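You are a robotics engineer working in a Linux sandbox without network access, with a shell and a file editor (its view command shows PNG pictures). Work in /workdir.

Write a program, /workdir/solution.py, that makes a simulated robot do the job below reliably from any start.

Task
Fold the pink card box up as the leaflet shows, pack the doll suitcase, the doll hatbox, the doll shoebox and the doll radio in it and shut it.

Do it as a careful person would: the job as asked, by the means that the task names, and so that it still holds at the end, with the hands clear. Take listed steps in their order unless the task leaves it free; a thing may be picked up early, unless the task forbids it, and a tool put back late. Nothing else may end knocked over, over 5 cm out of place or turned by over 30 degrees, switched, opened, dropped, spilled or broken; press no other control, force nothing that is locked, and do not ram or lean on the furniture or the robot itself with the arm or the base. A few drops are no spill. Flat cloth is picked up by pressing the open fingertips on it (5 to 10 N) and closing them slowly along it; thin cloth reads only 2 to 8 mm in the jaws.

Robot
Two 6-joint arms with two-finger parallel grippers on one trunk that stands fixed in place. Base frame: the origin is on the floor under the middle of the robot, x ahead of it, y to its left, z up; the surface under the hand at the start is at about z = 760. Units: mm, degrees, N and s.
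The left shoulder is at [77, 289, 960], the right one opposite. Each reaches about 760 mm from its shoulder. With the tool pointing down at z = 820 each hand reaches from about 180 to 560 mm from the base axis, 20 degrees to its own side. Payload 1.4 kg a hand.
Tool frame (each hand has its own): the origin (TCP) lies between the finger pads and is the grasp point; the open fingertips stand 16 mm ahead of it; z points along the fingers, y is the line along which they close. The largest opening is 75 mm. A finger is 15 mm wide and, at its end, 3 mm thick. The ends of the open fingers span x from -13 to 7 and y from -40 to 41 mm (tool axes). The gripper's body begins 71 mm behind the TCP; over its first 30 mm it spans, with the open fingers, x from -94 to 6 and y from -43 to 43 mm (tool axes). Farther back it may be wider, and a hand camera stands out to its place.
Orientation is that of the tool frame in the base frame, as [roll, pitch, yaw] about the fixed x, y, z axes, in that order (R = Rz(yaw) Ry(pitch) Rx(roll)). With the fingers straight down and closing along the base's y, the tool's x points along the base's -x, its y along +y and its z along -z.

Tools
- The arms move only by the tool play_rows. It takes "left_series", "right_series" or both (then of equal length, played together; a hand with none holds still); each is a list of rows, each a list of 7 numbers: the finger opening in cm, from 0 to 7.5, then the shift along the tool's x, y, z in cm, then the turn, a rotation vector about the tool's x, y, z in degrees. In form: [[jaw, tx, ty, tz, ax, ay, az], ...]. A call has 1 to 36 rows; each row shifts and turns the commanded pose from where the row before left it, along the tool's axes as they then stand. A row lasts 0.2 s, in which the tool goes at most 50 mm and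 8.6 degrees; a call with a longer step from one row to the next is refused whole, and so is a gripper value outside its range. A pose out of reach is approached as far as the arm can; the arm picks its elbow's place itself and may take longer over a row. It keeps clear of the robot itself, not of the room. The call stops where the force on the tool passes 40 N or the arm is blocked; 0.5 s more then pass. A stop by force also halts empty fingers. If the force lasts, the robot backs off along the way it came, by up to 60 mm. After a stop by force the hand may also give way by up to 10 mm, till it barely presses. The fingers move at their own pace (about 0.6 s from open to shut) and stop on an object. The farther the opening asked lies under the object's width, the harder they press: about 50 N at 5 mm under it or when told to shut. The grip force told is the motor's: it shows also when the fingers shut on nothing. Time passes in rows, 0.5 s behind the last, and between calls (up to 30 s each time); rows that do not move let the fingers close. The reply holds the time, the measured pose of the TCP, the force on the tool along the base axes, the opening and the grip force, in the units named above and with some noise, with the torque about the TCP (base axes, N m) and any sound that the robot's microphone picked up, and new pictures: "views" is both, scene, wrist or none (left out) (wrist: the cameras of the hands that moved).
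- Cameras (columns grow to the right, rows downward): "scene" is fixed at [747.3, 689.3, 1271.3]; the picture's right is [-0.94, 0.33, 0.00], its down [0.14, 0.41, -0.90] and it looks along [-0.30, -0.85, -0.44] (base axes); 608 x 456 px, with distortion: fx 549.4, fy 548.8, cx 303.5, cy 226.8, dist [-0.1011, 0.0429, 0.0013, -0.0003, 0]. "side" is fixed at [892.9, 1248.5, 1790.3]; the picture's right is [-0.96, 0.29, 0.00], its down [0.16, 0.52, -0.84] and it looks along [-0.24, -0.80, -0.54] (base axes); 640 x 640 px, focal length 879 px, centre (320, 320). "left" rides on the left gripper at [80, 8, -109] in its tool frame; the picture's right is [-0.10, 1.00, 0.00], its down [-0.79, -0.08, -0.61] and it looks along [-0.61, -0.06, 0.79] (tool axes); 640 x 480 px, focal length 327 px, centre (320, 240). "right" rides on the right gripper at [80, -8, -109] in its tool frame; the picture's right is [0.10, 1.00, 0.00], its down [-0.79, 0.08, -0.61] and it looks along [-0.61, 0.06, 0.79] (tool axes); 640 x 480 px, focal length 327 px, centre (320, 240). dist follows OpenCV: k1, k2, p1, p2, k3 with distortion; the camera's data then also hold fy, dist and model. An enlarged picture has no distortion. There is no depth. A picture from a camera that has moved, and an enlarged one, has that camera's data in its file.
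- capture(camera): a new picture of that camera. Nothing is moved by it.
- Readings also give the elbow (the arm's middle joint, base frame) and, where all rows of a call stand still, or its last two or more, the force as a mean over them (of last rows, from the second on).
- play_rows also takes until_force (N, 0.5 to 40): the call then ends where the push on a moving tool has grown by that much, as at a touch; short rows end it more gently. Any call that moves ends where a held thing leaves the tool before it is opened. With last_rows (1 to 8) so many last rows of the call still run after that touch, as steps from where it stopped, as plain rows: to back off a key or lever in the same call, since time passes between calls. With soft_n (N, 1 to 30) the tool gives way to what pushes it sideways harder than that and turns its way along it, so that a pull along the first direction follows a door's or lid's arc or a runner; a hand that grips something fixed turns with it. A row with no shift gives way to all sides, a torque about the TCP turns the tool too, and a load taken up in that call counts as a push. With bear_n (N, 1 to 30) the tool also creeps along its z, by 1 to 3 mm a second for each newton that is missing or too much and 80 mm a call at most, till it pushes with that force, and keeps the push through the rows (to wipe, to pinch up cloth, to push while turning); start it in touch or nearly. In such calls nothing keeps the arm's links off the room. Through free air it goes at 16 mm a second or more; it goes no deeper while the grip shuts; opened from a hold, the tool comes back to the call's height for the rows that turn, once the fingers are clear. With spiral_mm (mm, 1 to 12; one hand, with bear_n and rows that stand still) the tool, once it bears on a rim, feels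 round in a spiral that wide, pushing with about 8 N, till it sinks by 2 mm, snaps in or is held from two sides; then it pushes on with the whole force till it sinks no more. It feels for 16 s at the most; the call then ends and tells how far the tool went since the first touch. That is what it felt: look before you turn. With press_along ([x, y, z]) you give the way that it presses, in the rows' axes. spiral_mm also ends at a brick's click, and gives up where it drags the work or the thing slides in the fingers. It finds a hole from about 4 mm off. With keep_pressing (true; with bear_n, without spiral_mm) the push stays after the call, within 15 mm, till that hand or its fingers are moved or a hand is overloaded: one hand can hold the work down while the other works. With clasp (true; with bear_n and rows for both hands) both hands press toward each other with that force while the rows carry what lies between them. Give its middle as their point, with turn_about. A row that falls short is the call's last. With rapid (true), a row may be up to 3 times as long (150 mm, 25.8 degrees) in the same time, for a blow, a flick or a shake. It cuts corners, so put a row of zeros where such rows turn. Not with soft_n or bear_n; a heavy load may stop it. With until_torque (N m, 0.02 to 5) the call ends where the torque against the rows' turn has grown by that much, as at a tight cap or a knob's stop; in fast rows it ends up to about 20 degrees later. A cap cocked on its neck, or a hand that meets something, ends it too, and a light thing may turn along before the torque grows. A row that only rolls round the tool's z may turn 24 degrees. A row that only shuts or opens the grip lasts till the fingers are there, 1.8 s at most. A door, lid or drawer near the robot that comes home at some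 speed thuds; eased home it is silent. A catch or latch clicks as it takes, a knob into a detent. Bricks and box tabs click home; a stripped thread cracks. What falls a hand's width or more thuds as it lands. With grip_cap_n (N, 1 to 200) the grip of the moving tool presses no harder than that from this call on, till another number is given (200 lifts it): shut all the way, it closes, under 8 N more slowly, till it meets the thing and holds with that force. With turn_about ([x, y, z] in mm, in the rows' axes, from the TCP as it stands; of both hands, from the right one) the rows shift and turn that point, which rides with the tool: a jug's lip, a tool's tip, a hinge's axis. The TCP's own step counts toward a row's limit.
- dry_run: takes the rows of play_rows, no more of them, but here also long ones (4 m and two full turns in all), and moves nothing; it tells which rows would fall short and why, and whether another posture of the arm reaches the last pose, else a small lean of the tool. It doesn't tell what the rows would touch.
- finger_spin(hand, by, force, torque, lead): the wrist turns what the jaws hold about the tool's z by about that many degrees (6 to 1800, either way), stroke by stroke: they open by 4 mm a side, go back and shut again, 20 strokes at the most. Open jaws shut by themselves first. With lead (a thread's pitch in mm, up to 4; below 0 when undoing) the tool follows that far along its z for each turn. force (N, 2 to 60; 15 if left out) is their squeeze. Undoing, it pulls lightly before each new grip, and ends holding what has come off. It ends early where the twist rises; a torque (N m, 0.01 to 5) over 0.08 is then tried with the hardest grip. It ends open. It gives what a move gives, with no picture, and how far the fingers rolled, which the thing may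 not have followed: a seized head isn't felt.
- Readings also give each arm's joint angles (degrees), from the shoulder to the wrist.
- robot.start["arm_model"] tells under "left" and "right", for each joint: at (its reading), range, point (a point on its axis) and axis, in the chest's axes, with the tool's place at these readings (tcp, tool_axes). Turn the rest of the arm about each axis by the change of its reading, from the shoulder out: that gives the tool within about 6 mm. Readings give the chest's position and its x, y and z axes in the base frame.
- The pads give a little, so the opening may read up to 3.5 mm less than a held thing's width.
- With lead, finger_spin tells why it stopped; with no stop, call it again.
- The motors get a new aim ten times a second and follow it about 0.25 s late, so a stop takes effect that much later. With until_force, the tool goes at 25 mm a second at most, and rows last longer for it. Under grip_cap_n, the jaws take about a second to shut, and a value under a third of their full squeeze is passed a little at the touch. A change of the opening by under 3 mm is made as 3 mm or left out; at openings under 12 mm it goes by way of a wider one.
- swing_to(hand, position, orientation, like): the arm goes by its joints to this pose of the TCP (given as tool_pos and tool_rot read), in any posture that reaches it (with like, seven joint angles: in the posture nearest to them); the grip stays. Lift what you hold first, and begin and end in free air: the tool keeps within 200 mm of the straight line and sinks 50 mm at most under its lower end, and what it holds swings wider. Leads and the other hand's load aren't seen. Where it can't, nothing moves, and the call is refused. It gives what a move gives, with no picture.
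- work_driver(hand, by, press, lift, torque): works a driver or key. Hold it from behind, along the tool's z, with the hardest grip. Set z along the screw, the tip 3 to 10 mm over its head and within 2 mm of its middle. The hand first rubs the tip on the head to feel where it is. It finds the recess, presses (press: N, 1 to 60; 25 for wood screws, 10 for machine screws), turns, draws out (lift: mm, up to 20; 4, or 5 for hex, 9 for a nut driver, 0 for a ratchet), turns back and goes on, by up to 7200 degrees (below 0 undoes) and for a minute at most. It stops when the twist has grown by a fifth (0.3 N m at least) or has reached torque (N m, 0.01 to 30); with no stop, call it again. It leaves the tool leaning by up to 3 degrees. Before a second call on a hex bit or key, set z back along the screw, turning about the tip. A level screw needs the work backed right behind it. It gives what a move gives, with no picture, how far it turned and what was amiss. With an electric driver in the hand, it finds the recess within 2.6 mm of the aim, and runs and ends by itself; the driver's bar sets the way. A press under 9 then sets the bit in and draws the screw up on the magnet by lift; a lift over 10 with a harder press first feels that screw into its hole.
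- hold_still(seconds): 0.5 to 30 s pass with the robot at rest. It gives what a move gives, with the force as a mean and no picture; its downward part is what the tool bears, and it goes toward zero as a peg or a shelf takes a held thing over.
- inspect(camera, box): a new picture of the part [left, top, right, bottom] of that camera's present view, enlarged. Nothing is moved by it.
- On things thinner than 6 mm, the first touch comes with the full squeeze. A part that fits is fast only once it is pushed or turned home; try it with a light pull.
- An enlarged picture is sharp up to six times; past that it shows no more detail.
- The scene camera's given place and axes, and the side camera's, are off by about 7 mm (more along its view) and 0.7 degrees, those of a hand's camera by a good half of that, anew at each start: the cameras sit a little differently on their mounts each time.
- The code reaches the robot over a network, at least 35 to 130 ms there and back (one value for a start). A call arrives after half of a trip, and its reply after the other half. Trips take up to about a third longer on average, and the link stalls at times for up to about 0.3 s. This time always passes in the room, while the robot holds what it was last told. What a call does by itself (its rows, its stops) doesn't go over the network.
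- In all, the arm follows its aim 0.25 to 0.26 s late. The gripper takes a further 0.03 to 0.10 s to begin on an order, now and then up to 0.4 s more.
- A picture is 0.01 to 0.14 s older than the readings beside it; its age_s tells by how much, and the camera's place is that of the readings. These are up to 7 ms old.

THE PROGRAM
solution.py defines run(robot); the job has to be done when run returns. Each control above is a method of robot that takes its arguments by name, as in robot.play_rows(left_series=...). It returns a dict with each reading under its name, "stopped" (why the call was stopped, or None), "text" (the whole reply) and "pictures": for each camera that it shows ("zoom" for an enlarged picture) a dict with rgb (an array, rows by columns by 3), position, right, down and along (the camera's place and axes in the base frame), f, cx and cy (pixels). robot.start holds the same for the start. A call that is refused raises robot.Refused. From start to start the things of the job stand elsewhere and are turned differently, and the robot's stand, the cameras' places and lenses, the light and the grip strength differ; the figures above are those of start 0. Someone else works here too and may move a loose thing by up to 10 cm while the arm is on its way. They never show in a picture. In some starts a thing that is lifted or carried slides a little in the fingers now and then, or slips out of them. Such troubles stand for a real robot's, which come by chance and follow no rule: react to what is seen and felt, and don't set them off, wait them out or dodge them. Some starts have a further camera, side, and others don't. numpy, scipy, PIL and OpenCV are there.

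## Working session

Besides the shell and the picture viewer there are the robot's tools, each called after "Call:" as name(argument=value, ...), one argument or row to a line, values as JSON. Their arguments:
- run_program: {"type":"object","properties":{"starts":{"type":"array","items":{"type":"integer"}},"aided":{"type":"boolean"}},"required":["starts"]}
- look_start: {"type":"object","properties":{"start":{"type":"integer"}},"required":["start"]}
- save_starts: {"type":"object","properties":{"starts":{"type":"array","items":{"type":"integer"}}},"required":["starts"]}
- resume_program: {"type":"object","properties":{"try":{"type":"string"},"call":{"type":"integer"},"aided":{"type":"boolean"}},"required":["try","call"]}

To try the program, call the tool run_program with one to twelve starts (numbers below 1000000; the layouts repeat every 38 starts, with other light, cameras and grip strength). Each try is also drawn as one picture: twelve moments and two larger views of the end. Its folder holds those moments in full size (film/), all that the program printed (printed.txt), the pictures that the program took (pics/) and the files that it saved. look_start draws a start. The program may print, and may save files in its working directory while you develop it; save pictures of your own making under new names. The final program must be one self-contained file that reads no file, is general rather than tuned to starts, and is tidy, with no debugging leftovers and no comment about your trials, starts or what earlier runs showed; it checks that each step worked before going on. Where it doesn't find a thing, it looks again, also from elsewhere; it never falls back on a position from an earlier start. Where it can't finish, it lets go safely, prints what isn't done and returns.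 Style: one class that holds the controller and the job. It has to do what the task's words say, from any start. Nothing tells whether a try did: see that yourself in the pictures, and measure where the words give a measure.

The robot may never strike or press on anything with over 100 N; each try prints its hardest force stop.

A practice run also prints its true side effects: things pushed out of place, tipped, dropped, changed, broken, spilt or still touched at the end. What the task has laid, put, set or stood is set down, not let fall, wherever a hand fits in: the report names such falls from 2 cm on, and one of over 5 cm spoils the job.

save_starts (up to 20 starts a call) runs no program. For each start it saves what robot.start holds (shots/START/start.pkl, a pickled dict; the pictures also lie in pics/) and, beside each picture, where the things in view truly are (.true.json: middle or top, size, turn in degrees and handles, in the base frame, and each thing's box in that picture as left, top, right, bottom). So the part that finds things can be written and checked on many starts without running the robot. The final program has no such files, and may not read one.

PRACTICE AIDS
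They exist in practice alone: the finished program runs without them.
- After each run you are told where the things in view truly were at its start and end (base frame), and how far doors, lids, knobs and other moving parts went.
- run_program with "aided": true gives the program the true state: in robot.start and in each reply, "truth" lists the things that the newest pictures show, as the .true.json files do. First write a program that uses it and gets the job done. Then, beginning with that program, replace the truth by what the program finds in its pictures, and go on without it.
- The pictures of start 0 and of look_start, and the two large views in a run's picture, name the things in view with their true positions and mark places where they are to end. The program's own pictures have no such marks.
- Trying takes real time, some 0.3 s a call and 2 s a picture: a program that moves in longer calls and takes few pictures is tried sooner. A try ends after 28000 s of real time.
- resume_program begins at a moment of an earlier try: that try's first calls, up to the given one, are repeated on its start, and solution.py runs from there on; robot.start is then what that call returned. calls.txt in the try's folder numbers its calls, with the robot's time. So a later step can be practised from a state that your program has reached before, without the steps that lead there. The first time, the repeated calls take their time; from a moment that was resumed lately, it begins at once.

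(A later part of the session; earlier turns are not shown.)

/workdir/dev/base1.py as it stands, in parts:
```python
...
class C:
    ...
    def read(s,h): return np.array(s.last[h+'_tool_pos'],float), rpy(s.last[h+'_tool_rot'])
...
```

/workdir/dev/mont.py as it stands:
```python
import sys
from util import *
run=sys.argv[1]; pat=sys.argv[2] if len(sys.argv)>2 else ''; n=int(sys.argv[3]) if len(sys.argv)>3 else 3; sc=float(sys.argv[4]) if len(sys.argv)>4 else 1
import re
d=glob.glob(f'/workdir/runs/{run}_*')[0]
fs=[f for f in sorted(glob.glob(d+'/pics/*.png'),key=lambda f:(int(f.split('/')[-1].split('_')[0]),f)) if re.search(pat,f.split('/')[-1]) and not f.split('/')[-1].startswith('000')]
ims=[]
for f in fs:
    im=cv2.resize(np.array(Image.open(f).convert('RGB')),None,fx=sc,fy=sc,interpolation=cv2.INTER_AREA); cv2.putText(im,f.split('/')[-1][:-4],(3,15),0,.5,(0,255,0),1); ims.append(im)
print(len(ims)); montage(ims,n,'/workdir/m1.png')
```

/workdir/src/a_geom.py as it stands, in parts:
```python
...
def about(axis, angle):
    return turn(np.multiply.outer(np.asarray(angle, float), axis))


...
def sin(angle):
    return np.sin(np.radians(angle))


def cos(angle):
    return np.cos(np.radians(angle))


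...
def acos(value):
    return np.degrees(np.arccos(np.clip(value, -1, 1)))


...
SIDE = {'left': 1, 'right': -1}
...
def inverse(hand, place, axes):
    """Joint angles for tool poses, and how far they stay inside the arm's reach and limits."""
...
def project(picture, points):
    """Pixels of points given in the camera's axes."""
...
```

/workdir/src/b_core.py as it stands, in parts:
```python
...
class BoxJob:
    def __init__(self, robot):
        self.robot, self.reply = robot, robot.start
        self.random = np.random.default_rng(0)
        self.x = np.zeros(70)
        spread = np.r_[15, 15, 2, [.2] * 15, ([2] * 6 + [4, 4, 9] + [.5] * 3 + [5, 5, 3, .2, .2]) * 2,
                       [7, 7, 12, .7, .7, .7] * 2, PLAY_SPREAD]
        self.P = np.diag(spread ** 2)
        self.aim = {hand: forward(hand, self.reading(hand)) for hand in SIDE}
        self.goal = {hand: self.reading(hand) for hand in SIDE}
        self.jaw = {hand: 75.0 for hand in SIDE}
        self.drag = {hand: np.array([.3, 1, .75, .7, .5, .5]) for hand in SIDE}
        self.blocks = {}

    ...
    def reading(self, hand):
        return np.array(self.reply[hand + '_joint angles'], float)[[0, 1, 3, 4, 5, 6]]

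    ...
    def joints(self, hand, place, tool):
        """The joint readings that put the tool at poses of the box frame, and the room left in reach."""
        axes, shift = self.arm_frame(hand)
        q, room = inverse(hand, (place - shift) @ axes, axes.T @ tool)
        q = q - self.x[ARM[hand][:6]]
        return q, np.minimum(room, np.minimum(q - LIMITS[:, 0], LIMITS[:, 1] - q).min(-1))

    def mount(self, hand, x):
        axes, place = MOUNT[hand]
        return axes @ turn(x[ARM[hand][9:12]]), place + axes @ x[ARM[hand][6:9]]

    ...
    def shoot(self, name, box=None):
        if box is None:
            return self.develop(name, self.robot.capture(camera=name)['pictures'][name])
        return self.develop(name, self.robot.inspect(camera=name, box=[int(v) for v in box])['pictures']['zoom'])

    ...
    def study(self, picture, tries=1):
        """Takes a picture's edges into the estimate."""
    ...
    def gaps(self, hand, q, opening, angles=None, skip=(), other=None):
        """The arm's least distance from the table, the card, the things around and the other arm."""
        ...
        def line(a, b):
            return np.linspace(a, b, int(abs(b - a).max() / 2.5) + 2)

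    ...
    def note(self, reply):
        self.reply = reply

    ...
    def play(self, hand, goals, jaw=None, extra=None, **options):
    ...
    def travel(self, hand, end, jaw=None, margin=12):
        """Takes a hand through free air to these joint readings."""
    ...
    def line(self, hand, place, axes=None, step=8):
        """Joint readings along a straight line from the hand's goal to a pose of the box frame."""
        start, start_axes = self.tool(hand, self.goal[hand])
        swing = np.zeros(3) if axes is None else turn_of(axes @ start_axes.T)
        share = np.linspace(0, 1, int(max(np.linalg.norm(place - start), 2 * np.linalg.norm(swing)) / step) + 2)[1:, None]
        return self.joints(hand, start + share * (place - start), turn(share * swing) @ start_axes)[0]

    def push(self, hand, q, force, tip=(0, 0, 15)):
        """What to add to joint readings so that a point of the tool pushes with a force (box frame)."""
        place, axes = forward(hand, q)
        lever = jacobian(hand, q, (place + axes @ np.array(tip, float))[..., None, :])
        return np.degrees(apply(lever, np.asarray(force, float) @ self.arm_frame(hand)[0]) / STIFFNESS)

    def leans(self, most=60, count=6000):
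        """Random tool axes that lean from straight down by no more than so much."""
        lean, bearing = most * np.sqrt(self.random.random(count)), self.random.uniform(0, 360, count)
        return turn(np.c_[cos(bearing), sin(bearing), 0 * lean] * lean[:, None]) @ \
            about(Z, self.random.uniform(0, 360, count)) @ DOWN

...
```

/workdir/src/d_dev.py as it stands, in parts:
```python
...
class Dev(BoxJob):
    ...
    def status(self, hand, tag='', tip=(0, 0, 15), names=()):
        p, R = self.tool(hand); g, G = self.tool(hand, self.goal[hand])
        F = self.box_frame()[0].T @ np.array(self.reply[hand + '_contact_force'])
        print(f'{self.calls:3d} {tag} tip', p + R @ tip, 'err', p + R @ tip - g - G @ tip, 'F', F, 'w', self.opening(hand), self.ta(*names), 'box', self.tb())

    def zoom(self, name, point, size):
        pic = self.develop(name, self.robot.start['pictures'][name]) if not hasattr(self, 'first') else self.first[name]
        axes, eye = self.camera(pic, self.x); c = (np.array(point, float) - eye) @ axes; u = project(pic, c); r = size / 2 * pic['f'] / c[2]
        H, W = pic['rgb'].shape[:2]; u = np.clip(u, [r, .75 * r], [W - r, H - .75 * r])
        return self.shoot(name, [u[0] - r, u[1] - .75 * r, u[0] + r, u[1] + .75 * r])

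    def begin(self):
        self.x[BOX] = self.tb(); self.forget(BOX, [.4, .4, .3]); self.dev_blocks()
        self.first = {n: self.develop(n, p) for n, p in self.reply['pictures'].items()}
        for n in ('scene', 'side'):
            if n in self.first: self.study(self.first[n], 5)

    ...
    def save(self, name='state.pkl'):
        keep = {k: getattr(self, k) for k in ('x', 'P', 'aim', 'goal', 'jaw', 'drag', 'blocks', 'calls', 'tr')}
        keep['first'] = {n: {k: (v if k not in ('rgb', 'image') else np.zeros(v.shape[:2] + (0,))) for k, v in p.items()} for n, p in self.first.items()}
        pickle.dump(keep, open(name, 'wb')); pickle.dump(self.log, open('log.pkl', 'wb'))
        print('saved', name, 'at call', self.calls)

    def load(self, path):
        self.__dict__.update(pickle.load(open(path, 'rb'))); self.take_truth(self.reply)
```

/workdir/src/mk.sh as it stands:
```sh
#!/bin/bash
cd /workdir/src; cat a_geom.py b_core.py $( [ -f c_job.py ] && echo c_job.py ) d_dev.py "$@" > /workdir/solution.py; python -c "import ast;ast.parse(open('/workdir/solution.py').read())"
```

```bash
cd /workdir/src; cat > /workdir/dev/t22.py <<'EOF'
import sys; sys.path.insert(0,'/workdir/src')
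from a_geom import *
import pickle
np.set_printoptions(precision=2,suppress=True,linewidth=220,sign=' ',floatmode='fixed')
log=pickle.load(open(sys.argv[1],'rb'))
Q=lambda r,h:np.array(r[h+'_joint angles'])[[0,1,3,4,5,6]]
for a,b in zip(log[:-1],log[1:]):
    for h in SIDE:
        qa,qb=inverse(h,*a['aim'][h])[0],inverse(h,*b['aim'][h])[0]
        if abs(qa-qb).max()>1e-6:
            print(b['call'],h[0],'pull0',qb-Q(a['r'],h),'moved',Q(b['r'],h)-Q(a['r'],h),'left',qb-Q(b['r'],h))
EOF
python /workdir/dev/t22.py /workdir/runs/011_start25/log.pkl
```

```text
2 r pull0 [  0.38  12.73   0.09 -12.18   7.27  -6.30] moved [  0.30  12.10   0.00 -11.90   6.90  -5.90] left [ 0.08  0.63  0.09 -0.28  0.37 -0.40]
4 r pull0 [-50.27  13.03  15.09 -14.84 -60.73  46.21] moved [-49.90  12.60  14.60 -14.50 -59.60  45.80] left [-0.37  0.43  0.49 -0.34 -1.13  0.41]
6 r pull0 [  54.92  -48.91   50.90  -49.51   90.58 -170.62] moved [  34.00  -44.50   22.50  -39.60   60.60 -106.80] left [ 20.92  -4.41  28.40  -9.91  29.98 -63.82]
9 r pull0 [-40.02  66.46 -97.20  73.47 -67.25  -1.10] moved [-39.70  65.70 -96.60  73.10 -66.50  -1.00] left [-0.32  0.76 -0.60  0.37 -0.75 -0.10]
11 r pull0 [ 22.50 -43.81  70.88 -35.85   7.04 -21.22] moved [ 21.80 -43.60  70.80 -35.40   6.50 -21.30] left [ 0.70 -0.21  0.08 -0.45  0.54  0.08]
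13 r pull0 [ -7.23 -25.35  13.96  -9.67   1.76 177.35] moved [ -7.50 -25.00  13.20 -10.40   0.90 175.60] left [ 0.27 -0.35  0.76  0.73  0.86  1.75]
16 r pull0 [-31.60  12.10 -47.65  39.00  22.10 -66.10] moved [-31.40  11.80 -47.10  38.70  21.80 -65.70] left [-0.20  0.30 -0.55  0.30  0.30 -0.40]
17 l pull0 [ 52.96  30.08   1.08 -35.87 -30.35   8.79] moved [ 52.80  29.40   1.60 -35.60 -29.90   8.90] left [ 0.16  0.68 -0.52 -0.27 -0.45 -0.11]
19 l pull0 [ 45.04  51.43 -62.90  16.29  81.33 -60.69] moved [ 45.00  51.70 -63.80  16.50  81.00 -60.30] left [ 0.04 -0.27  0.90 -0.21  0.33 -0.39]
21 l pull0 [-11.11 -60.47 106.49 -65.84 -23.99 -22.37] moved [-10.90 -59.80 105.70 -64.90 -23.80 -22.10] left [-0.21 -0.67  0.79 -0.94 -0.19 -0.27]
23 l pull0 [-12.03  -5.22   1.56   9.78 -16.59 179.38] moved [-15.30  -7.90  -0.70  12.30 -14.20 161.20] left [ 3.27  2.68  2.26 -2.52 -2.39 18.18]
26 l pull0 [ 15.04  32.39 -72.73  70.42  -3.59 -37.68] moved [ 14.80  31.70 -72.30  70.40  -3.40 -37.50] left [ 0.24  0.69 -0.43  0.02 -0.19 -0.18]
28 l pull0 [ -25.69   22.32  -31.04   -2.51  -33.17 -148.12] moved [ -25.30   21.90  -31.50   -2.20  -32.60 -147.70] left [-0.39  0.42  0.46 -0.31 -0.57 -0.42]
30 l pull0 [-64.10 -69.60  59.85   6.70  25.70  80.30] moved [-63.80 -69.30  59.70   6.30  25.50  80.00] left [-0.30 -0.30  0.15  0.40  0.20  0.30]
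31 r pull0 [ 31.81  24.39  26.74 -37.44   2.70  -3.95] moved [ 31.60  23.70  26.20 -36.90   2.50  -3.70] left [ 0.21  0.69  0.54 -0.54  0.20 -0.25]
32 r pull0 [-3.38 -2.06  5.08 -4.52 -1.26 -3.22] moved [-3.20 -1.50  4.40 -3.70 -0.90 -3.00] left [-0.18 -0.56  0.68 -0.82 -0.36 -0.22]
34 r pull0 [ 0.42  1.44 -0.82 -0.95  0.64  0.78] moved [ 0.30  1.00 -0.50 -0.50  0.30  0.60] left [ 0.12  0.44 -0.32 -0.45  0.34  0.18]
35 r pull0 [-0.48 -1.56  1.18  1.08 -0.66 -0.82] moved [-0.40 -0.90  0.80  1.00 -0.40 -0.70] left [-0.08 -0.66  0.38  0.08 -0.26 -0.12]
36 r pull0 [ 0.52  1.34 -1.12 -1.32  0.74  0.88] moved [ 0.20  0.90 -0.70 -0.90  0.40  0.50] left [ 0.32  0.44 -0.42 -0.42  0.34  0.38]
37 r pull0 [-0.81  1.87 -1.49 -0.81 -0.75 -1.14] moved [-0.40  1.30 -1.00 -0.60 -0.30 -0.80] left [-0.41  0.57 -0.49 -0.21 -0.45 -0.34]
39 r pull0 [-0.01 -1.43  1.01  1.19  0.05  0.66] moved [ 0.00 -1.10  0.80  1.00  0.00  0.30] left [-0.01 -0.33  0.21  0.19  0.05  0.36]
40 r pull0 [-0.01  1.67 -1.29 -1.21  0.05 -0.64] moved [-0.10  1.10 -0.60 -0.90 -0.10 -0.50] left [ 0.09  0.57 -0.69 -0.31  0.15 -0.14]
41 r pull0 [ 0.39 -1.43  0.81  1.09  0.65  0.86] moved [ 0.10 -1.00  0.70  0.70  0.20  0.40] left [ 0.29 -0.43  0.11  0.39  0.45  0.46]
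42 r pull0 [ 4.76 -3.16 -5.94  7.95  1.15  4.88] moved [ 4.40 -2.60 -5.40  7.50  0.70  4.50] left [ 0.36 -0.56 -0.54  0.45  0.45  0.38]
43 r pull0 [ 0.06  1.44  0.96 -0.95 -0.05 -0.62] moved [ 0.00  0.90  0.90 -1.10  0.00 -0.30] left [ 0.06  0.54  0.06  0.15 -0.05 -0.32]
44 r pull0 [ 0.06 -1.46 -1.44  1.55 -0.05  0.68] moved [ 0.00 -0.50 -1.20  1.70  0.00  0.40] left [ 0.06 -0.96 -0.24 -0.15 -0.05  0.28]
45 r pull0 [ 0.06  0.04  1.26 -1.55 -0.05 -0.72] moved [-0.10  0.00  0.70 -1.20  0.00 -0.60] left [ 0.16  0.04  0.56 -0.35 -0.05 -0.12]
46 r pull0 [-6.60  4.86 -4.57 -0.72 -1.56 -6.50] moved [-6.30  4.20 -4.00 -0.50 -1.00 -6.10] left [-0.30  0.66 -0.57 -0.22 -0.56 -0.40]
47 r pull0 [ 0.00 -1.34  0.93  0.97 -0.62  0.60] moved [ 0.00 -0.90  0.50  1.00 -0.30  0.20] left [ 0.00 -0.44  0.43 -0.03 -0.32  0.40]
48 r pull0 [ 0.00  1.56 -1.07 -1.43  0.74 -0.60] moved [ 0.00  1.30 -1.10 -0.60  0.50 -0.50] left [ 0.00  0.26  0.03 -0.83  0.24 -0.10]
49 r pull0 [ 0.00 -1.74  1.53 -0.95 -0.76  0.90] moved [-0.10 -1.10  1.10 -0.60 -0.50  0.30] left [ 0.10 -0.64  0.43 -0.35 -0.26  0.60]
50 r pull0 [ 6.49 -1.55  6.24 -4.77  1.69  6.62] moved [ 6.30 -1.00  5.70 -4.10  1.30  6.30] left [ 0.19 -0.55  0.54 -0.67  0.39  0.32]
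51 r pull0 [-0.41  1.45 -0.96  0.03 -0.61 -0.68] moved [-0.30  1.10 -0.70  0.20 -0.50 -0.60] left [-0.11  0.35 -0.26 -0.17 -0.11 -0.08]
52 r pull0 [ 0.49 -1.65  1.24 -0.87  0.89  0.92] moved [ 0.30 -1.30  1.10 -0.70  0.70  0.60] left [ 0.19 -0.35  0.14 -0.17  0.19  0.32]
53 r pull0 [-0.41  1.65 -1.36  1.23 -0.81 -0.68] moved [-0.30  1.00 -0.80  1.10 -0.50 -0.50] left [-0.11  0.65 -0.56  0.13 -0.31 -0.18]
54 r pull0 [-4.63 -7.72  2.63  4.53 -1.01 -4.65] moved [-4.20 -7.50  2.40  4.50 -0.40 -4.10] left [-0.43 -0.22  0.23  0.03 -0.61 -0.55]
55 r pull0 [-0.56  1.78 -1.27 -1.37 -0.72 -0.05] moved [-0.40  1.10 -0.60 -0.90 -0.20  0.00] left [-0.16  0.68 -0.67 -0.47 -0.52 -0.05]
56 r pull0 [ 0.57 -1.32  0.83  0.93  0.59 -0.05] moved [ 0.20 -1.00  0.80  0.50  0.10 -0.10] left [ 0.37 -0.32  0.03  0.43  0.49  0.05]
57 r pull0 [ 0.44  1.68 -1.47 -0.97 -0.01  0.05] moved [ 0.20  1.00 -0.90 -0.50 -0.10  0.00] left [ 0.24  0.68 -0.57 -0.47  0.09  0.05]
58 r pull0 [ 5.51 -3.53  6.86 -3.85  1.41  5.83] moved [ 5.20 -3.00  6.60 -3.50  0.80  5.50] left [ 0.31 -0.53  0.26 -0.35  0.61  0.33]
59 r pull0 [ 0.01  1.47 -1.24  1.05  0.73 -0.67] moved [-0.10  0.70 -0.60  1.00  0.40 -0.50] left [ 0.11  0.77 -0.64  0.05  0.33 -0.17]
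60 r pull0 [ 0.41 -1.23  0.86 -1.35 -0.79  0.83] moved [ 0.00 -1.00  0.60 -0.80 -0.70  0.40] left [ 0.41 -0.23  0.26 -0.55 -0.09  0.43]
61 r pull0 [ 0.51  1.77 -1.24  0.85  0.91 -0.57] moved [ 0.20  1.00 -0.50  0.70  0.50 -0.50] left [ 0.31  0.77 -0.74  0.15  0.41 -0.07]
62 r pull0 [-1.44  6.10 -2.80 -4.59 -0.67 -1.10] moved [-1.40  5.70 -2.50 -3.90 -0.50 -1.00] left [-0.04  0.40 -0.30 -0.69 -0.17 -0.10]
63 r pull0 [ 0.56 -1.60  1.20  0.01  0.75  0.90] moved [ 0.30 -1.00  0.80  0.10  0.40  0.60] left [ 0.26 -0.60  0.40 -0.09  0.35  0.30]
64 r pull0 [-0.04  1.40 -1.10 -0.79 -0.65 -0.70] moved [-0.20  0.80 -0.40 -0.80 -0.30 -0.40] left [ 0.16  0.60 -0.70  0.01 -0.35 -0.30]
65 r pull0 [ 0.46 -1.40  0.05  1.41  0.65  0.70] moved [ 0.20 -0.70  0.00  1.20  0.60  0.50] left [ 0.26 -0.70  0.05  0.21  0.05  0.20]
```

```bash
cd /workdir/src; sed -i 's/np.array(\[.3, 1, .75, .7, .5, .5\])/np.array([.25, .55, .5, .38, .38, .35])/' b_core.py; cat > e2.py <<'EOF'


def press(c, h, spot, force=6):
    R = c.leans(50); P = np.array([*spot, 3.]) - R @ [6.5, 0, 15.5]
    q, room = c.joints(h, P, R); up, room2 = c.joints(h, P + 30 * Z, R)
    ok = np.nonzero((room > 8) & (room2 > 8) & (R[:, 2, 0] < -abs(R[:, 2, 1]) * 3))[0]
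    k = ok[(-R[ok, 2, 2]).argmax()]
    print('press lean', acos(-R[k, 2, 2]), q[k])
    c.travel(h, up[k], 0); c.play(h, c.line(h, P[k], step=6)); c.status(h, 'at', tip=(6.5, 0, 15.5))
    c.play(h, [q[k]] * 2, extra=[c.push(h, q[k], [0, 0, -force * u]) for u in (1, 1.5)]); c.status(h, 'pressed', tip=(6.5, 0, 15.5))


def run(robot):
    c = Dev(robot); c.load('/workdir/runs/011_start25/state.pkl')
    c.drag = {hand: np.array([.25, .55, .5, .38, .38, .35]) for hand in SIDE}
    press(c, 'left', (-20, -30))
    h = 'right'; lean = 15; w = 60
    best = None
    for s in (1, -1):
        R = about(Y, lean) @ np.array([np.cross(s * X, -Z), s * X, -Z]).T
        tip = np.array([.75, s * w / 2, 15.5]); P = np.array([149, 0, 0.6]) - R @ tip
        q, room = c.joints(h, P, R); print(s, q, room)
        if best is None or room > best[0]: best = room, R, tip
    _, R, tip = best
    at = lambda p: np.array(p, float) - R @ tip
    st = lambda t: c.status(h, t, tip, ('sideR', 'earR'))
    c.travel(h, c.joints(h, at([149, 0, 35]), R)[0], w); st('above')
    c.play(h, c.line(h, at([149, 0, 8]), step=6)); st('near')
    c.play(h, c.line(h, at([149, 0, -3]), step=4)); st('down')
    c.zoom('side', [140, 0, 10], 200); c.save()
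    for d in (4, 8, 14):
        c.play(h, c.line(h, at([149 - d, 0, -3 + d * .27]), step=3)); st(f'in {d}')
    for a in (5, 10, 20, 30, 45):
        c.play(h, c.line(h, at([96.5 + 38 * cos(a), 0, .6 + 48 * sin(a)]), step=3)); st(f'arc {a}')
        if a in (10, 45): c.zoom('side', [140, 0, 10], 200)
    for x, z in ((115, 32), (105, 36), (96, 38)):
        c.play(h, c.line(h, at([x, 0, z]), step=3)); st(f'push {x}')
    c.zoom('side', [100, 0, 10], 200)
    for x, z in ((110, 38), (125, 38), (150, 38)):
        c.play(h, c.line(h, at([x, 0, z]), step=5)); st(f'back {x}')
    c.note(robot.hold_still(seconds=10)); st('wait')
    c.zoom('side', [100, 0, 10], 200)
    c.save('end.pkl')
EOF
./mk.sh e2.py; sed -n 28,32p ../runs/011_start25/calls.txt
```

```text
28 77.6 s play_rows
29 77.7 s capture
30 84.8 s play_rows
31 87.6 s play_rows
32 89.0 s play_rows
```

Call:
resume_program(
  try="011_start25",
  call=30,
  aided=true,
)

```text
start 25: the program ran to its end; ended at 128 s after 26 calls; force stops 0; side effects: gift is still touched; picture: runs/012_start25/film.png
truly, at the start (base frame, mm): pink card box middle [397.0, -119.0, 761.0], turned -125.0 degrees; doll suitcase middle [655.0, 205.0, 773.0], turned 163.0 degrees; pink card box inside top [399.0, -120.0, 763.0], turned -125.0 degrees; doll hatbox middle [569.0, 235.0, 773.0], turned 159.0 degrees; doll shoebox middle [624.0, 125.0, 773.0], turned 152.0 degrees; doll radio middle [539.0, 158.0, 772.0], turned 165.0 degrees; pink card box inner wall middle [275.0, -32.0, 761.0], turned to 0.0 degrees (shut 90.0, open 0.0); pink card box wall top middle [297.0, -48.0, 761.0], turned to -0.0 degrees (shut 90.0, open 0.0); pink card box front wall middle [319.0, -64.0, 761.0], turned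 to -0.0 degrees (shut 90.0, open 0.0); pink card box right front ear middle [248.0, -161.0, 761.0], turned to -0.0 degrees (shut 90.0, open 0.0); pink card box right side middle [328.0, -217.0, 761.0], turned to 0.0 degrees (shut 90.0, open 0.0); pink card box left front ear middle [387.0, 36.0, 761.0], turned to -0.0 degrees (shut 90.0, open 0.0); pink card box left side middle [467.0, -20.0, 761.0], turned to 0.0 degrees (shut 90.0, open 0.0); pink card box back wall middle [476.0, -174.0, 761.0], turned to -0.0 degrees (shut 90.0, open 0.0); pink card box right back ear middle [406.0, -272.0, 761.0], turned to 0.0 degrees (shut 90.0, open 0.0); small white tray middle [597.0, 180.0, 765.0], turned 159.0 degrees
truly, at the end (base frame, mm): pink card box middle [399.0, -113.0, 761.0], turned -125.0 degrees; doll suitcase middle [655.0, 205.0, 773.0], turned 163.0 degrees; pink card box inside top [401.0, -114.0, 763.0], turned -125.0 degrees; doll hatbox middle [569.0, 235.0, 773.0], turned 159.0 degrees; doll shoebox middle [624.0, 125.0, 773.0], turned 152.0 degrees; doll radio middle [539.0, 158.0, 772.0], turned 165.0 degrees; pink card box right side middle [329.0, -212.0, 762.0], turned to 0.5 degrees (shut 90.0, open 0.0); pink card box front wall middle [321.0, -58.0, 762.0], turned to 0.0 degrees (shut 90.0, open 0.0); pink card box wall top middle [299.0, -42.0, 762.0], turned to -0.0 degrees (shut 90.0, open 0.0); pink card box left side middle [469.0, -15.0, 762.0], turned to 0.0 degrees (shut 90.0, open 0.0); pink card box right back ear middle [407.0, -266.0, 762.0], turned to 0.0 degrees (shut 90.0, open 0.0); pink card box right front ear middle [250.0, -155.0, 762.0], turned to 0.0 degrees (shut 90.0, open 0.0); pink card box back wall middle [477.0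, -169.0, 761.0], turned to 0.0 degrees (shut 90.0, open 0.0); pink card box left front ear middle [390.0, 42.0, 762.0], turned to 0.0 degrees (shut 90.0, open 0.0); pink card box inner wall middle [277.0, -26.0, 762.0], turned to -0.0 degrees (shut 90.0, open 0.0); pink card box left back ear middle [547.0, -70.0, 762.0], turned to 0.0 degrees (shut 90.0, open 0.0)
truly, parts that move: pink card box inner wall turns from 90 (shut) to 0 (open) degrees: 0 at the start, 0 to 0 on the way, -0 at the end; pink card box wall top turns from 90 (shut) to 0 (open) degrees: -0 at the start, -0 to -0 on the way, -0 at the end; pink card box front wall turns from 90 (shut) to 0 (open) degrees: -0 at the start, -0 to -0 on the way, 0 at the end; pink card box right front ear turns from 90 (shut) to 0 (open) degrees: -0 at the start, -0 to -0 on the way, 0 at the end; pink card box right side turns from 90 (shut) to 0 (open) degrees: 0 at the start, 0 to 0.5 on the way, 0.5 at the end; pink card box left front ear turns from 90 (shut) to 0 (open) degrees: -0 at the start, -0 to -0 on the way, 0 at the end; pink card box left side turns from 90 (shut) to 0 (open) degrees: 0 at the start, 0 to 0 on the way, 0 at the end; pink card box back wall turns from 90 (shut) to 0 (open) degrees: -0 at the start, -0 to -0 on the way, 0 at the end
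F [-0.4 -0.   1.3] w 0.0  box [ 397. -119. -125.]
 33 pressed tip [-21.2 -31.8   0.2] err [-1.2 -1.8 -2.8] F [1.  0.5 7.2] w 0.0  box [ 397. -119. -125.]
1 [  18.     9.5  149.    11.4   79.7 -126.5] -8.499894696310335
-1 [  3.4  20.4 133.2  19.   76.9  38.9] 41.28130006722773
 34 above tip [151.1  -1.2  35.3] err [ 2.1 -1.2  0.3] F [0.7 0.4 1.3] w 59.9 sideR=0 earR=-0 box [ 397. -119. -125.]
 35 near tip [152.2  -0.9   6.7] err [ 3.2 -0.9 -1.3] F [ 0.4 -0.6  1.3] w 59.9 sideR=0 earR=-0 box [ 397. -119. -125.]
 36 down tip [152.2  -0.8   1. ] err [ 3.2 -0.8  4. ] F [ 0.7 -0.5  7. ] w 59.9 sideR=0 earR=-0 box [ 397. -119. -125.]
saved state.pkl at call 37
 38 in 4 tip [150.8  -0.5   1.5] err [ 5.8 -0.5  3.5] F [ 4.2 -0.9  5.3] w 60.1 sideR=0 earR=-0 box [ 397. -119. -125.]
 39 in 8 tip [150.4  -0.5   1.5] err [ 9.4 -0.5  2.4] F [ 3.2 -0.8  2.7] w 60.1 sideR=0 earR=-0 box [ 397. -119. -125.]
 40 in 14 tip [149.1  -0.8   1.3] err [14.1 -0.8  0.6] F [ 3.7 -0.7  3.6] w 60.1 sideR=0 earR=-0 box [ 397. -119. -125.]
 41 arc 5 tip [143.3  -1.3   3.1] err [ 8.9 -1.3 -1.7] F [ 1.6  1.1 -0.8] w 60.1 sideR=0 earR=0 box [ 397. -119. -125.]
 42 arc 10 tip [138.    1.    8.4] err [ 4.1  1.  -0.6] F [-0.2  1.  -0.7] w 59.9 sideR=0 earR=0 box [ 397. -119. -125.]
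 44 arc 20 tip [134.5   1.5  16.4] err [ 2.3  1.5 -0.6] F [-0.2  1.1 -0.7] w 59.9 sideR=0 earR=0 box [ 397. -119. -125.]
 45 arc 30 tip [132.3   1.4  23.5] err [ 2.8  1.4 -1.1] F [ 0.8  0.7 -0.6] w 59.9 sideR=0 earR=0 box [ 397. -119. -125.]
 46 arc 45 tip [125.8   1.   34. ] err [ 2.5  1.  -0.5] F [ 0.5  0.5 -0.9] w 59.9 sideR=0 earR=0 box [ 397. -119. -125.]
 48 push 115 tip [125.3   0.4  33.5] err [10.3  0.4  1.5] F [6.5 0.8 3.7] w 59.6 sideR=0 earR=0 box [ 397. -119. -125.]
 49 push 105 tip [127.1  -1.1  36.7] err [22.1 -1.1  0.7] F [9.2 1.  3. ] w 59.2 sideR=0 earR=0 box [ 397. -119. -125.]
 50 push 96 tip [122.   -1.1  37.3] err [26.  -1.1 -0.7] F [8.4 0.  0.9] w 59.4 sideR=0 earR=0 box [ 399. -113. -125.]
 52 back 110 tip [119.2  -0.5  36.1] err [ 9.2 -0.5 -1.9] F [ 0.4  0.6 -0.7] w 59.9 sideR=0 earR=0 box [ 399. -113. -125.]
 53 back 125 tip [127.1  -1.1  37.7] err [ 2.1 -1.1 -0.3] F [-1.5  1.6 -0.3] w 59.9 sideR=0 earR=0 box [ 399. -113. -125.]
 54 back 150 tip [151.   -0.9  37.8] err [ 1.  -0.9 -0.2] F [-1.7  0.5 -0.2] w 59.9 sideR=0 earR=0 box [ 399. -113. -125.]
 55 wait tip [151.5  -0.9  37.9] err [ 1.5 -0.9 -0.1] F [-1.6  1.2 -1.1] w 59.9 sideR=0 earR=0 box [ 399. -113. -125.]
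saved end.pkl at call 56
```

```bash
cd /workdir/dev; head -8 ../runs/012_start25/printed.txt; python mont.py 012 zoom 3 0.7
```

```text
press lean 8.42101019972081 [ 50.7  67.   45.   59.6  84.4 -22. ]
 32 at tip [-20.1 -29.7   5.6] err [-0.1  0.3  2.6] F [-0.4 -0.   1.3] w 0.0  box [ 397. -119. -125.]
 33 pressed tip [-21.2 -31.8   0.2] err [-1.2 -1.8 -2.8] F [1.  0.5 7.2] w 0.0  box [ 397. -119. -125.]
1 [  18.     9.5  149.    11.4   79.7 -126.5] -8.499894696310335
-1 [  3.4  20.4 133.2  19.   76.9  38.9] 41.28130006722773
 34 above tip [151.1  -1.2  35.3] err [ 2.1 -1.2  0.3] F [0.7 0.4 1.3] w 59.9 sideR=0 earR=-0 box [ 397. -119. -125.]
 35 near tip [152.2  -0.9   6.7] err [ 3.2 -0.9 -1.3] F [ 0.4 -0.6  1.3] w 59.9 sideR=0 earR=-0 box [ 397. -119. -125.]
 36 down tip [152.2  -0.8   1. ] err [ 3.2 -0.8  4. ] F [ 0.7 -0.5  7. ] w 59.9 sideR=0 earR=-0 box [ 397. -119. -125.]
5
```

View /workdir/m1.png

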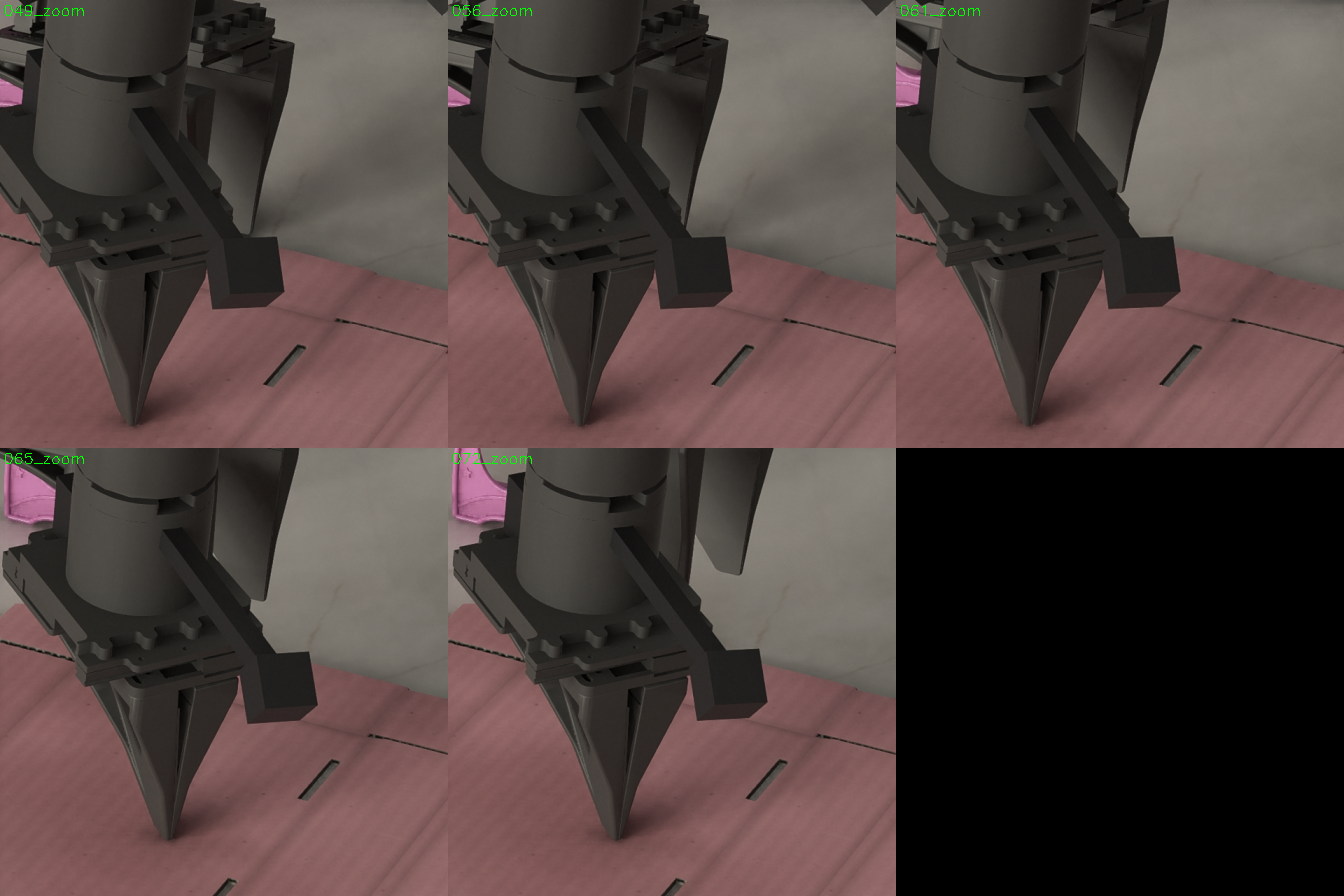

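```bash
cd /workdir/src; cat > e2.py <<'EOF'


def press(c, h, spot, away, force=15):
    R = c.leans(35); P = np.array([*spot, 3.]) - R @ [6.5, 0, 15.5]
    q, room = c.joints(h, P, R); up, room2 = c.joints(h, P + 30 * Z, R)
    ok = np.nonzero((room > 8) & (room2 > 8) & (R[:, 2, 0] < -abs(R[:, 2, 1]) * 3))[0][:300]
    g = c.gaps(h, q[ok], 0, other=(away, 0))['arm']
    k = ok[g.argmax()]
    print('press lean', acos(-R[k, 2, 2]), q[k], 'gap', g.max())
    c.travel(h, up[k], 0); c.play(h, c.line(h, P[k], step=6)); c.status(h, 'at', tip=(6.5, 0, 15.5))
    for u in (.3, .6, 1.2):
        c.play(h, [q[k]], extra=[c.push(h, q[k], [0, 0, -force * u])]); c.status(h, 'pressed', tip=(6.5, 0, 15.5))


def run(robot):
    c = Dev(robot); c.load('/workdir/runs/011_start25/state.pkl')
    c.drag = {hand: np.array([.25, .55, .5, .38, .38, .35]) for hand in SIDE}
    h = 'right'; lean = 8; s = -1
    R = about(Y, lean) @ np.array([np.cross(s * X, -Z), s * X, -Z]).T
    tip = np.array([.75, -s * 2.2, 15.5])
    at = lambda p: np.array(p, float) - R @ tip
    press(c, 'left', (-45, -40), c.joints(h, at([60, 20, 30]), R)[0])
    st = lambda t: c.status(h, t, tip, ('sideR', 'earR'))
    y = 20
    c.travel(h, c.joints(h, at([147, y, 35]), R)[0], 0); st('above')
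    c.play(h, c.line(h, at([147, y, 8]), step=6)); st('near')
    c.play(h, c.line(h, at([147, y, -2]), step=3)); st('down')
    c.save()
    q = c.reading(h); c.goal[h] = q
    for f in (2, 4, 6):
        c.play(h, [q], extra=[c.push(h, q, [-f, 0, 0])]); st(f'in {f}')
    c.study(c.shoot(h))
    for a in (4, 8, 14, 20, 30, 45):
        G = c.line(h, at([96.5 + 48 * cos(a), y, .6 + 48 * sin(a)]), step=3)
        c.play(h, G, extra=c.push(h, G, [-4 * cos(a), 0, -3 * sin(a)])); st(f'arc {a}')
    c.shoot(h)
    for x, z in ((120, 30), (110, 33), (98, 36)):
        c.play(h, c.line(h, at([x, y, z]), step=3)); st(f'push {x}')
    for x, z in ((110, 38), (125, 38), (150, 38)):
        c.play(h, c.line(h, at([x, y, z]), step=5)); st(f'back {x}')
    c.note(robot.hold_still(seconds=10)); st('wait')
    c.shoot(h)
    c.save('end.pkl')
EOF
./mk.sh e2.py
```

```text
(no output)
```

Call:
resume_program(
  try="011_start25",
  call=30,
  aided=true,
)

```text
start 25: the program ran to its end; ended at 130 s after 27 calls; force stops 0; side effects: gift is still touched; picture: runs/013_start25/film.png
truly, at the start (base frame, mm): pink card box middle [397.0, -119.0, 761.0], turned -125.0 degrees; doll suitcase middle [655.0, 205.0, 773.0], turned 163.0 degrees; pink card box inside top [399.0, -120.0, 763.0], turned -125.0 degrees; doll hatbox middle [569.0, 235.0, 773.0], turned 159.0 degrees; doll shoebox middle [624.0, 125.0, 773.0], turned 152.0 degrees; doll radio middle [539.0, 158.0, 772.0], turned 165.0 degrees; pink card box inner wall middle [275.0, -32.0, 761.0], turned to 0.0 degrees (shut 90.0, open 0.0); pink card box wall top middle [297.0, -48.0, 761.0], turned to -0.0 degrees (shut 90.0, open 0.0); pink card box front wall middle [319.0, -64.0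, 761.0], turned to -0.0 degrees (shut 90.0, open 0.0); pink card box right front ear middle [248.0, -161.0, 761.0], turned to -0.0 degrees (shut 90.0, open 0.0); pink card box right side middle [328.0, -217.0, 761.0], turned to 0.0 degrees (shut 90.0, open 0.0); pink card box left front ear middle [387.0, 36.0, 761.0], turned to -0.0 degrees (shut 90.0, open 0.0); pink card box left side middle [467.0, -20.0, 761.0], turned to 0.0 degrees (shut 90.0, open 0.0); pink card box back wall middle [476.0, -174.0, 761.0], turned to -0.0 degrees (shut 90.0, open 0.0); pink card box right back ear middle [406.0, -272.0, 761.0], turned to 0.0 degrees (shut 90.0, open 0.0); small white tray middle [597.0, 180.0, 765.0], turned 159.0 degrees
truly, at the end (base frame, mm): pink card box middle [397.0, -119.0, 761.0], turned -125.0 degrees; doll suitcase middle [655.0, 205.0, 773.0], turned 163.0 degrees; pink card box inside top [399.0, -120.0, 763.0], turned -125.0 degrees; doll hatbox middle [569.0, 235.0, 773.0], turned 159.0 degrees; doll shoebox middle [624.0, 125.0, 773.0], turned 152.0 degrees; doll radio middle [539.0, 158.0, 772.0], turned 165.0 degrees; pink card box right side middle [328.0, -217.0, 761.0], turned to -0.0 degrees (shut 90.0, open 0.0); pink card box front wall middle [319.0, -64.0, 761.0], turned to 0.0 degrees (shut 90.0, open 0.0); pink card box left side middle [467.0, -20.0, 761.0], turned to 0.0 degrees (shut 90.0, open 0.0); pink card box left front ear middle [387.0, 36.0, 761.0], turned to 0.0 degrees (shut 90.0, open 0.0); pink card box wall top middle [296.0, -48.0, 762.0], turned to -0.0 degrees (shut 90.0, open 0.0); pink card box right back ear middle [406.0, -272.0, 762.0], turned to 0.0 degrees (shut 90.0, open 0.0); pink card box inner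 wall middle [274.0, -32.0, 762.0], turned to -0.0 degrees (shut 90.0, open 0.0); pink card box right front ear middle [248.0, -161.0, 762.0], turned to 0.0 degrees (shut 90.0, open 0.0); pink card box back wall middle [475.0, -174.0, 761.0], turned to 0.0 degrees (shut 90.0, open 0.0); red dress doll left leg middle [348.0, -404.0, 837.0], turned to 25.0 degrees (shut 0.0, open 90.0)
truly, parts that move: pink card box inner wall turns from 90 (shut) to 0 (open) degrees: 0 at the start, 0 to 0 on the way, -0 at the end; pink card box wall top turns from 90 (shut) to 0 (open) degrees: -0 at the start, -0 to -0 on the way, -0 at the end; pink card box front wall turns from 90 (shut) to 0 (open) degrees: -0 at the start, -0 to -0 on the way, 0 at the end; pink card box right front ear turns from 90 (shut) to 0 (open) degrees: -0 at the start, -0 to -0 on the way, 0 at the end; pink card box right side turns from 90 (shut) to 0 (open) degrees: 0 at the start, 0 to 0 on the way, -0 at the end; pink card box left front ear turns from 90 (shut) to 0 (open) degrees: -0 at the start, -0 to -0 on the way, 0 at the end; pink card box left side turns from 90 (shut) to 0 (open) degrees: 0 at the start, 0 to 0 on the way, 0 at the end; pink card box back wall turns from 90 (shut) to 0 (open) degrees: -0 at the start, -0 to -0 on the way, 0 at the end
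6 -47.   -2.2] err [-2.6 -7.  -5.2] F [-0.7  0.3 16.3] w 0.0  box [ 397. -119. -125.]
 36 above tip [148.8  19.4  34.3] err [ 1.8 -0.6 -0.7] F [-0.6  0.5  0.7] w 0.0 sideR=-0 earR=0 box [ 397. -119. -125.]
 37 near tip [149.1  19.7   8.3] err [ 2.1 -0.3  0.3] F [0.6 0.2 1. ] w 0.0 sideR=-0 earR=0 box [ 397. -119. -125.]
 38 down tip [148.8  19.3   1. ] err [ 1.8 -0.7  3. ] F [1.  0.1 5.4] w 0.0 sideR=-0 earR=0 box [ 397. -119. -125.]
saved state.pkl at call 38
 39 in 2 tip [144.3  19.7   2.1] err [-4.5  0.4  1.1] F [ 0.3 -0.6 -0.6] w 0.0 sideR=-0 earR=0 box [ 397. -119. -125.]
 40 in 4 tip [143.   20.4   2.2] err [-5.8  1.1  1.2] F [ 3.5 -1.3  0.3] w 0.0 sideR=-0 earR=0 box [ 397. -119. -125.]
 41 in 6 tip [142.6  20.1   2.2] err [-6.1  0.8  1.2] F [5.2 0.4 1.1] w 0.0 sideR=-0 earR=0 box [ 397. -119. -125.]
   study right 94 70 play [-1.4  0.2  0.1  0.   0.8 -0.2] 0.04s
 43 arc 4 tip [127.2  26.3   7.7] err [-17.3   6.4   3.8] F [-0.5  0.2 -0.1] w 0.0 sideR=-0 earR=0 box [ 397. -119. -125.]
 44 arc 8 tip [123.8  29.1  12.8] err [-20.3   9.2   5.6] F [-0.  -0.1 -0.8] w 0.0 sideR=-0 earR=0 box [ 397. -119. -125.]
 45 arc 14 tip [121.9  27.8  18.1] err [-21.2   7.9   5.9] F [ 0.3  1.  -1.2] w 0.0 sideR=-0 earR=0 box [ 397. -119. -125.]
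 46 arc 20 tip [121.7  27.1  21.3] err [-20.    7.2   4.3] F [ 0.7 -0.3 -0.3] w 0.0 sideR=-0 earR=0 box [ 397. -119. -125.]
 47 arc 30 tip [119.7  26.5  28.3] err [-18.5   6.6   3.7] F [ 0.7  0.2 -0.9] w 0.0 sideR=-0 earR=0 box [ 397. -119. -125.]
 48 arc 45 tip [117.1  25.2  36.7] err [-13.4   5.2   2.2] F [-0.3  0.  -0.8] w 0.0 sideR=-0 earR=0 box [ 397. -119. -125.]
 50 push 120 tip [119.7  19.7  30.9] err [-0.4 -0.3  0.9] F [ 1.  -0.3  0.3] w 0.0 sideR=-0 earR=0 box [ 397. -119. -125.]
 51 push 110 tip [110.7  19.1  32.9] err [ 0.7 -0.8 -0.1] F [ 0.8 -1.5  0.1] w 0.0 sideR=-0 earR=0 box [ 397. -119. -125.]
 52 push 98 tip [99. 20. 36.] err [ 1.   0.1 -0. ] F [ 1.3 -1.7  0. ] w 0.0 sideR=-0 earR=0 box [ 397. -119. -125.]
 53 back 110 tip [110.7  19.7  38.4] err [ 0.6 -0.2  0.4] F [-1.5  1.3  0.1] w 0.0 sideR=-0 earR=0 box [ 397. -119. -125.]
 54 back 125 tip [125.8  19.1  37.7] err [ 0.7 -0.8 -0.3] F [-1.5  0.9  0.5] w 0.0 sideR=-0 earR=0 box [ 397. -119. -125.]
 55 back 150 tip [152.   19.6  37.4] err [ 1.9 -0.3 -0.6] F [-1.2  0.7 -1. ] w 0.0 sideR=-0 earR=0 box [ 397. -119. -125.]
 56 wait tip [152.6  19.6  37.5] err [ 2.5 -0.3 -0.5] F [-0.5  1.4 -0.3] w 0.0 sideR=-0 earR=0 box [ 397. -119. -125.]
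saved end.pkl at call 57
```

```bash
cd /workdir/dev; head -12 ../runs/013_start25/printed.txt
```

```text
press lean 34.28192462128872 [ 47.5  39.3 103.8   3.7  97.7  35.2] gap 73.47595240088194
 32 at tip [-46.4 -40.7   4.9] err [-1.4 -0.7  1.9] F [-0.6 -0.9  1.8] w 0.0  box [ 397. -119. -125.]
 33 pressed tip [-47.4 -43.5   1.9] err [-2.4 -3.5 -1.1] F [0.1 1.1 2.3] w 0.0  box [ 397. -119. -125.]
 34 pressed tip [-46.8 -44.4   0.2] err [-1.8 -4.4 -2.8] F [0.5 1.  7.8] w 0.0  box [ 397. -119. -125.]
 35 pressed tip [-47.6 -47.   -2.2] err [-2.6 -7.  -5.2] F [-0.7  0.3 16.3] w 0.0  box [ 397. -119. -125.]
 36 above tip [148.8  19.4  34.3] err [ 1.8 -0.6 -0.7] F [-0.6  0.5  0.7] w 0.0 sideR=-0 earR=0 box [ 397. -119. -125.]
 37 near tip [149.1  19.7   8.3] err [ 2.1 -0.3  0.3] F [0.6 0.2 1. ] w 0.0 sideR=-0 earR=0 box [ 397. -119. -125.]
 38 down tip [148.8  19.3   1. ] err [ 1.8 -0.7  3. ] F [1.  0.1 5.4] w 0.0 sideR=-0 earR=0 box [ 397. -119. -125.]
saved state.pkl at call 38
 39 in 2 tip [144.3  19.7   2.1] err [-4.5  0.4  1.1] F [ 0.3 -0.6 -0.6] w 0.0 sideR=-0 earR=0 box [ 397. -119. -125.]
 40 in 4 tip [143.   20.4   2.2] err [-5.8  1.1  1.2] F [ 3.5 -1.3  0.3] w 0.0 sideR=-0 earR=0 box [ 397. -119. -125.]
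 41 in 6 tip [142.6  20.1   2.2] err [-6.1  0.8  1.2] F [5.2 0.4 1.1] w 0.0 sideR=-0 earR=0 box [ 397. -119. -125.]
```

```bash
cd /workdir/src; python - <<'EOF'
s=open('d_dev.py').read()
s=s.replace("""    def begin(self):""","""    def tipzoom(self, hand, tip, r=60):
        axes, place = self.mount(hand, self.x); u = project(self.first[hand], (np.array(tip, float) - place) @ axes)
        return self.shoot(hand, [u[0] - r, u[1] - .75 * r, u[0] + r, u[1] + .75 * r])

    def begin(self):""")
open('d_dev.py','w').write(s)
EOF
cat > e3.py <<'EOF'


def run(robot):
    c = Dev(robot); c.load('/workdir/runs/013_start25/state.pkl')
    h = 'right'; lean = 8; s = -1
    R = about(Y, lean) @ np.array([np.cross(s * X, -Z), s * X, -Z]).T
    tip = np.array([.75, -s * 2.2, 15.5])
    at = lambda p: np.array(p, float) - R @ tip
    st = lambda t: c.status(h, t, tip, ('sideR', 'earR'))
    q = c.reading(h); c.goal[h] = q
    c.tipzoom(h, tip)
    for f in (2, 4, 6):
        c.play(h, [q], extra=[c.push(h, q, [-f, 0, -2])]); st(f'in {f}')
    c.tipzoom(h, tip)
    for u in range(0, 9):
        c.play(h, [q], extra=[c.push(h, q, [-6, 0, u])]); st(f'up {u}')
        if u in (2, 4, 6, 8): c.tipzoom(h, tip)
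    c.save('end.pkl')
EOF
./mk.sh e3.py; head -3 ../runs/013_start25/calls.txt;  tail -3 ../runs/013_start25/calls.txt
```

```text
1 2.8 s play_rows
2 4.4 s play_rows
3 4.5 s capture
55 119.3 s play_rows
56 130.0 s hold_still
57 130.1 s capture
```

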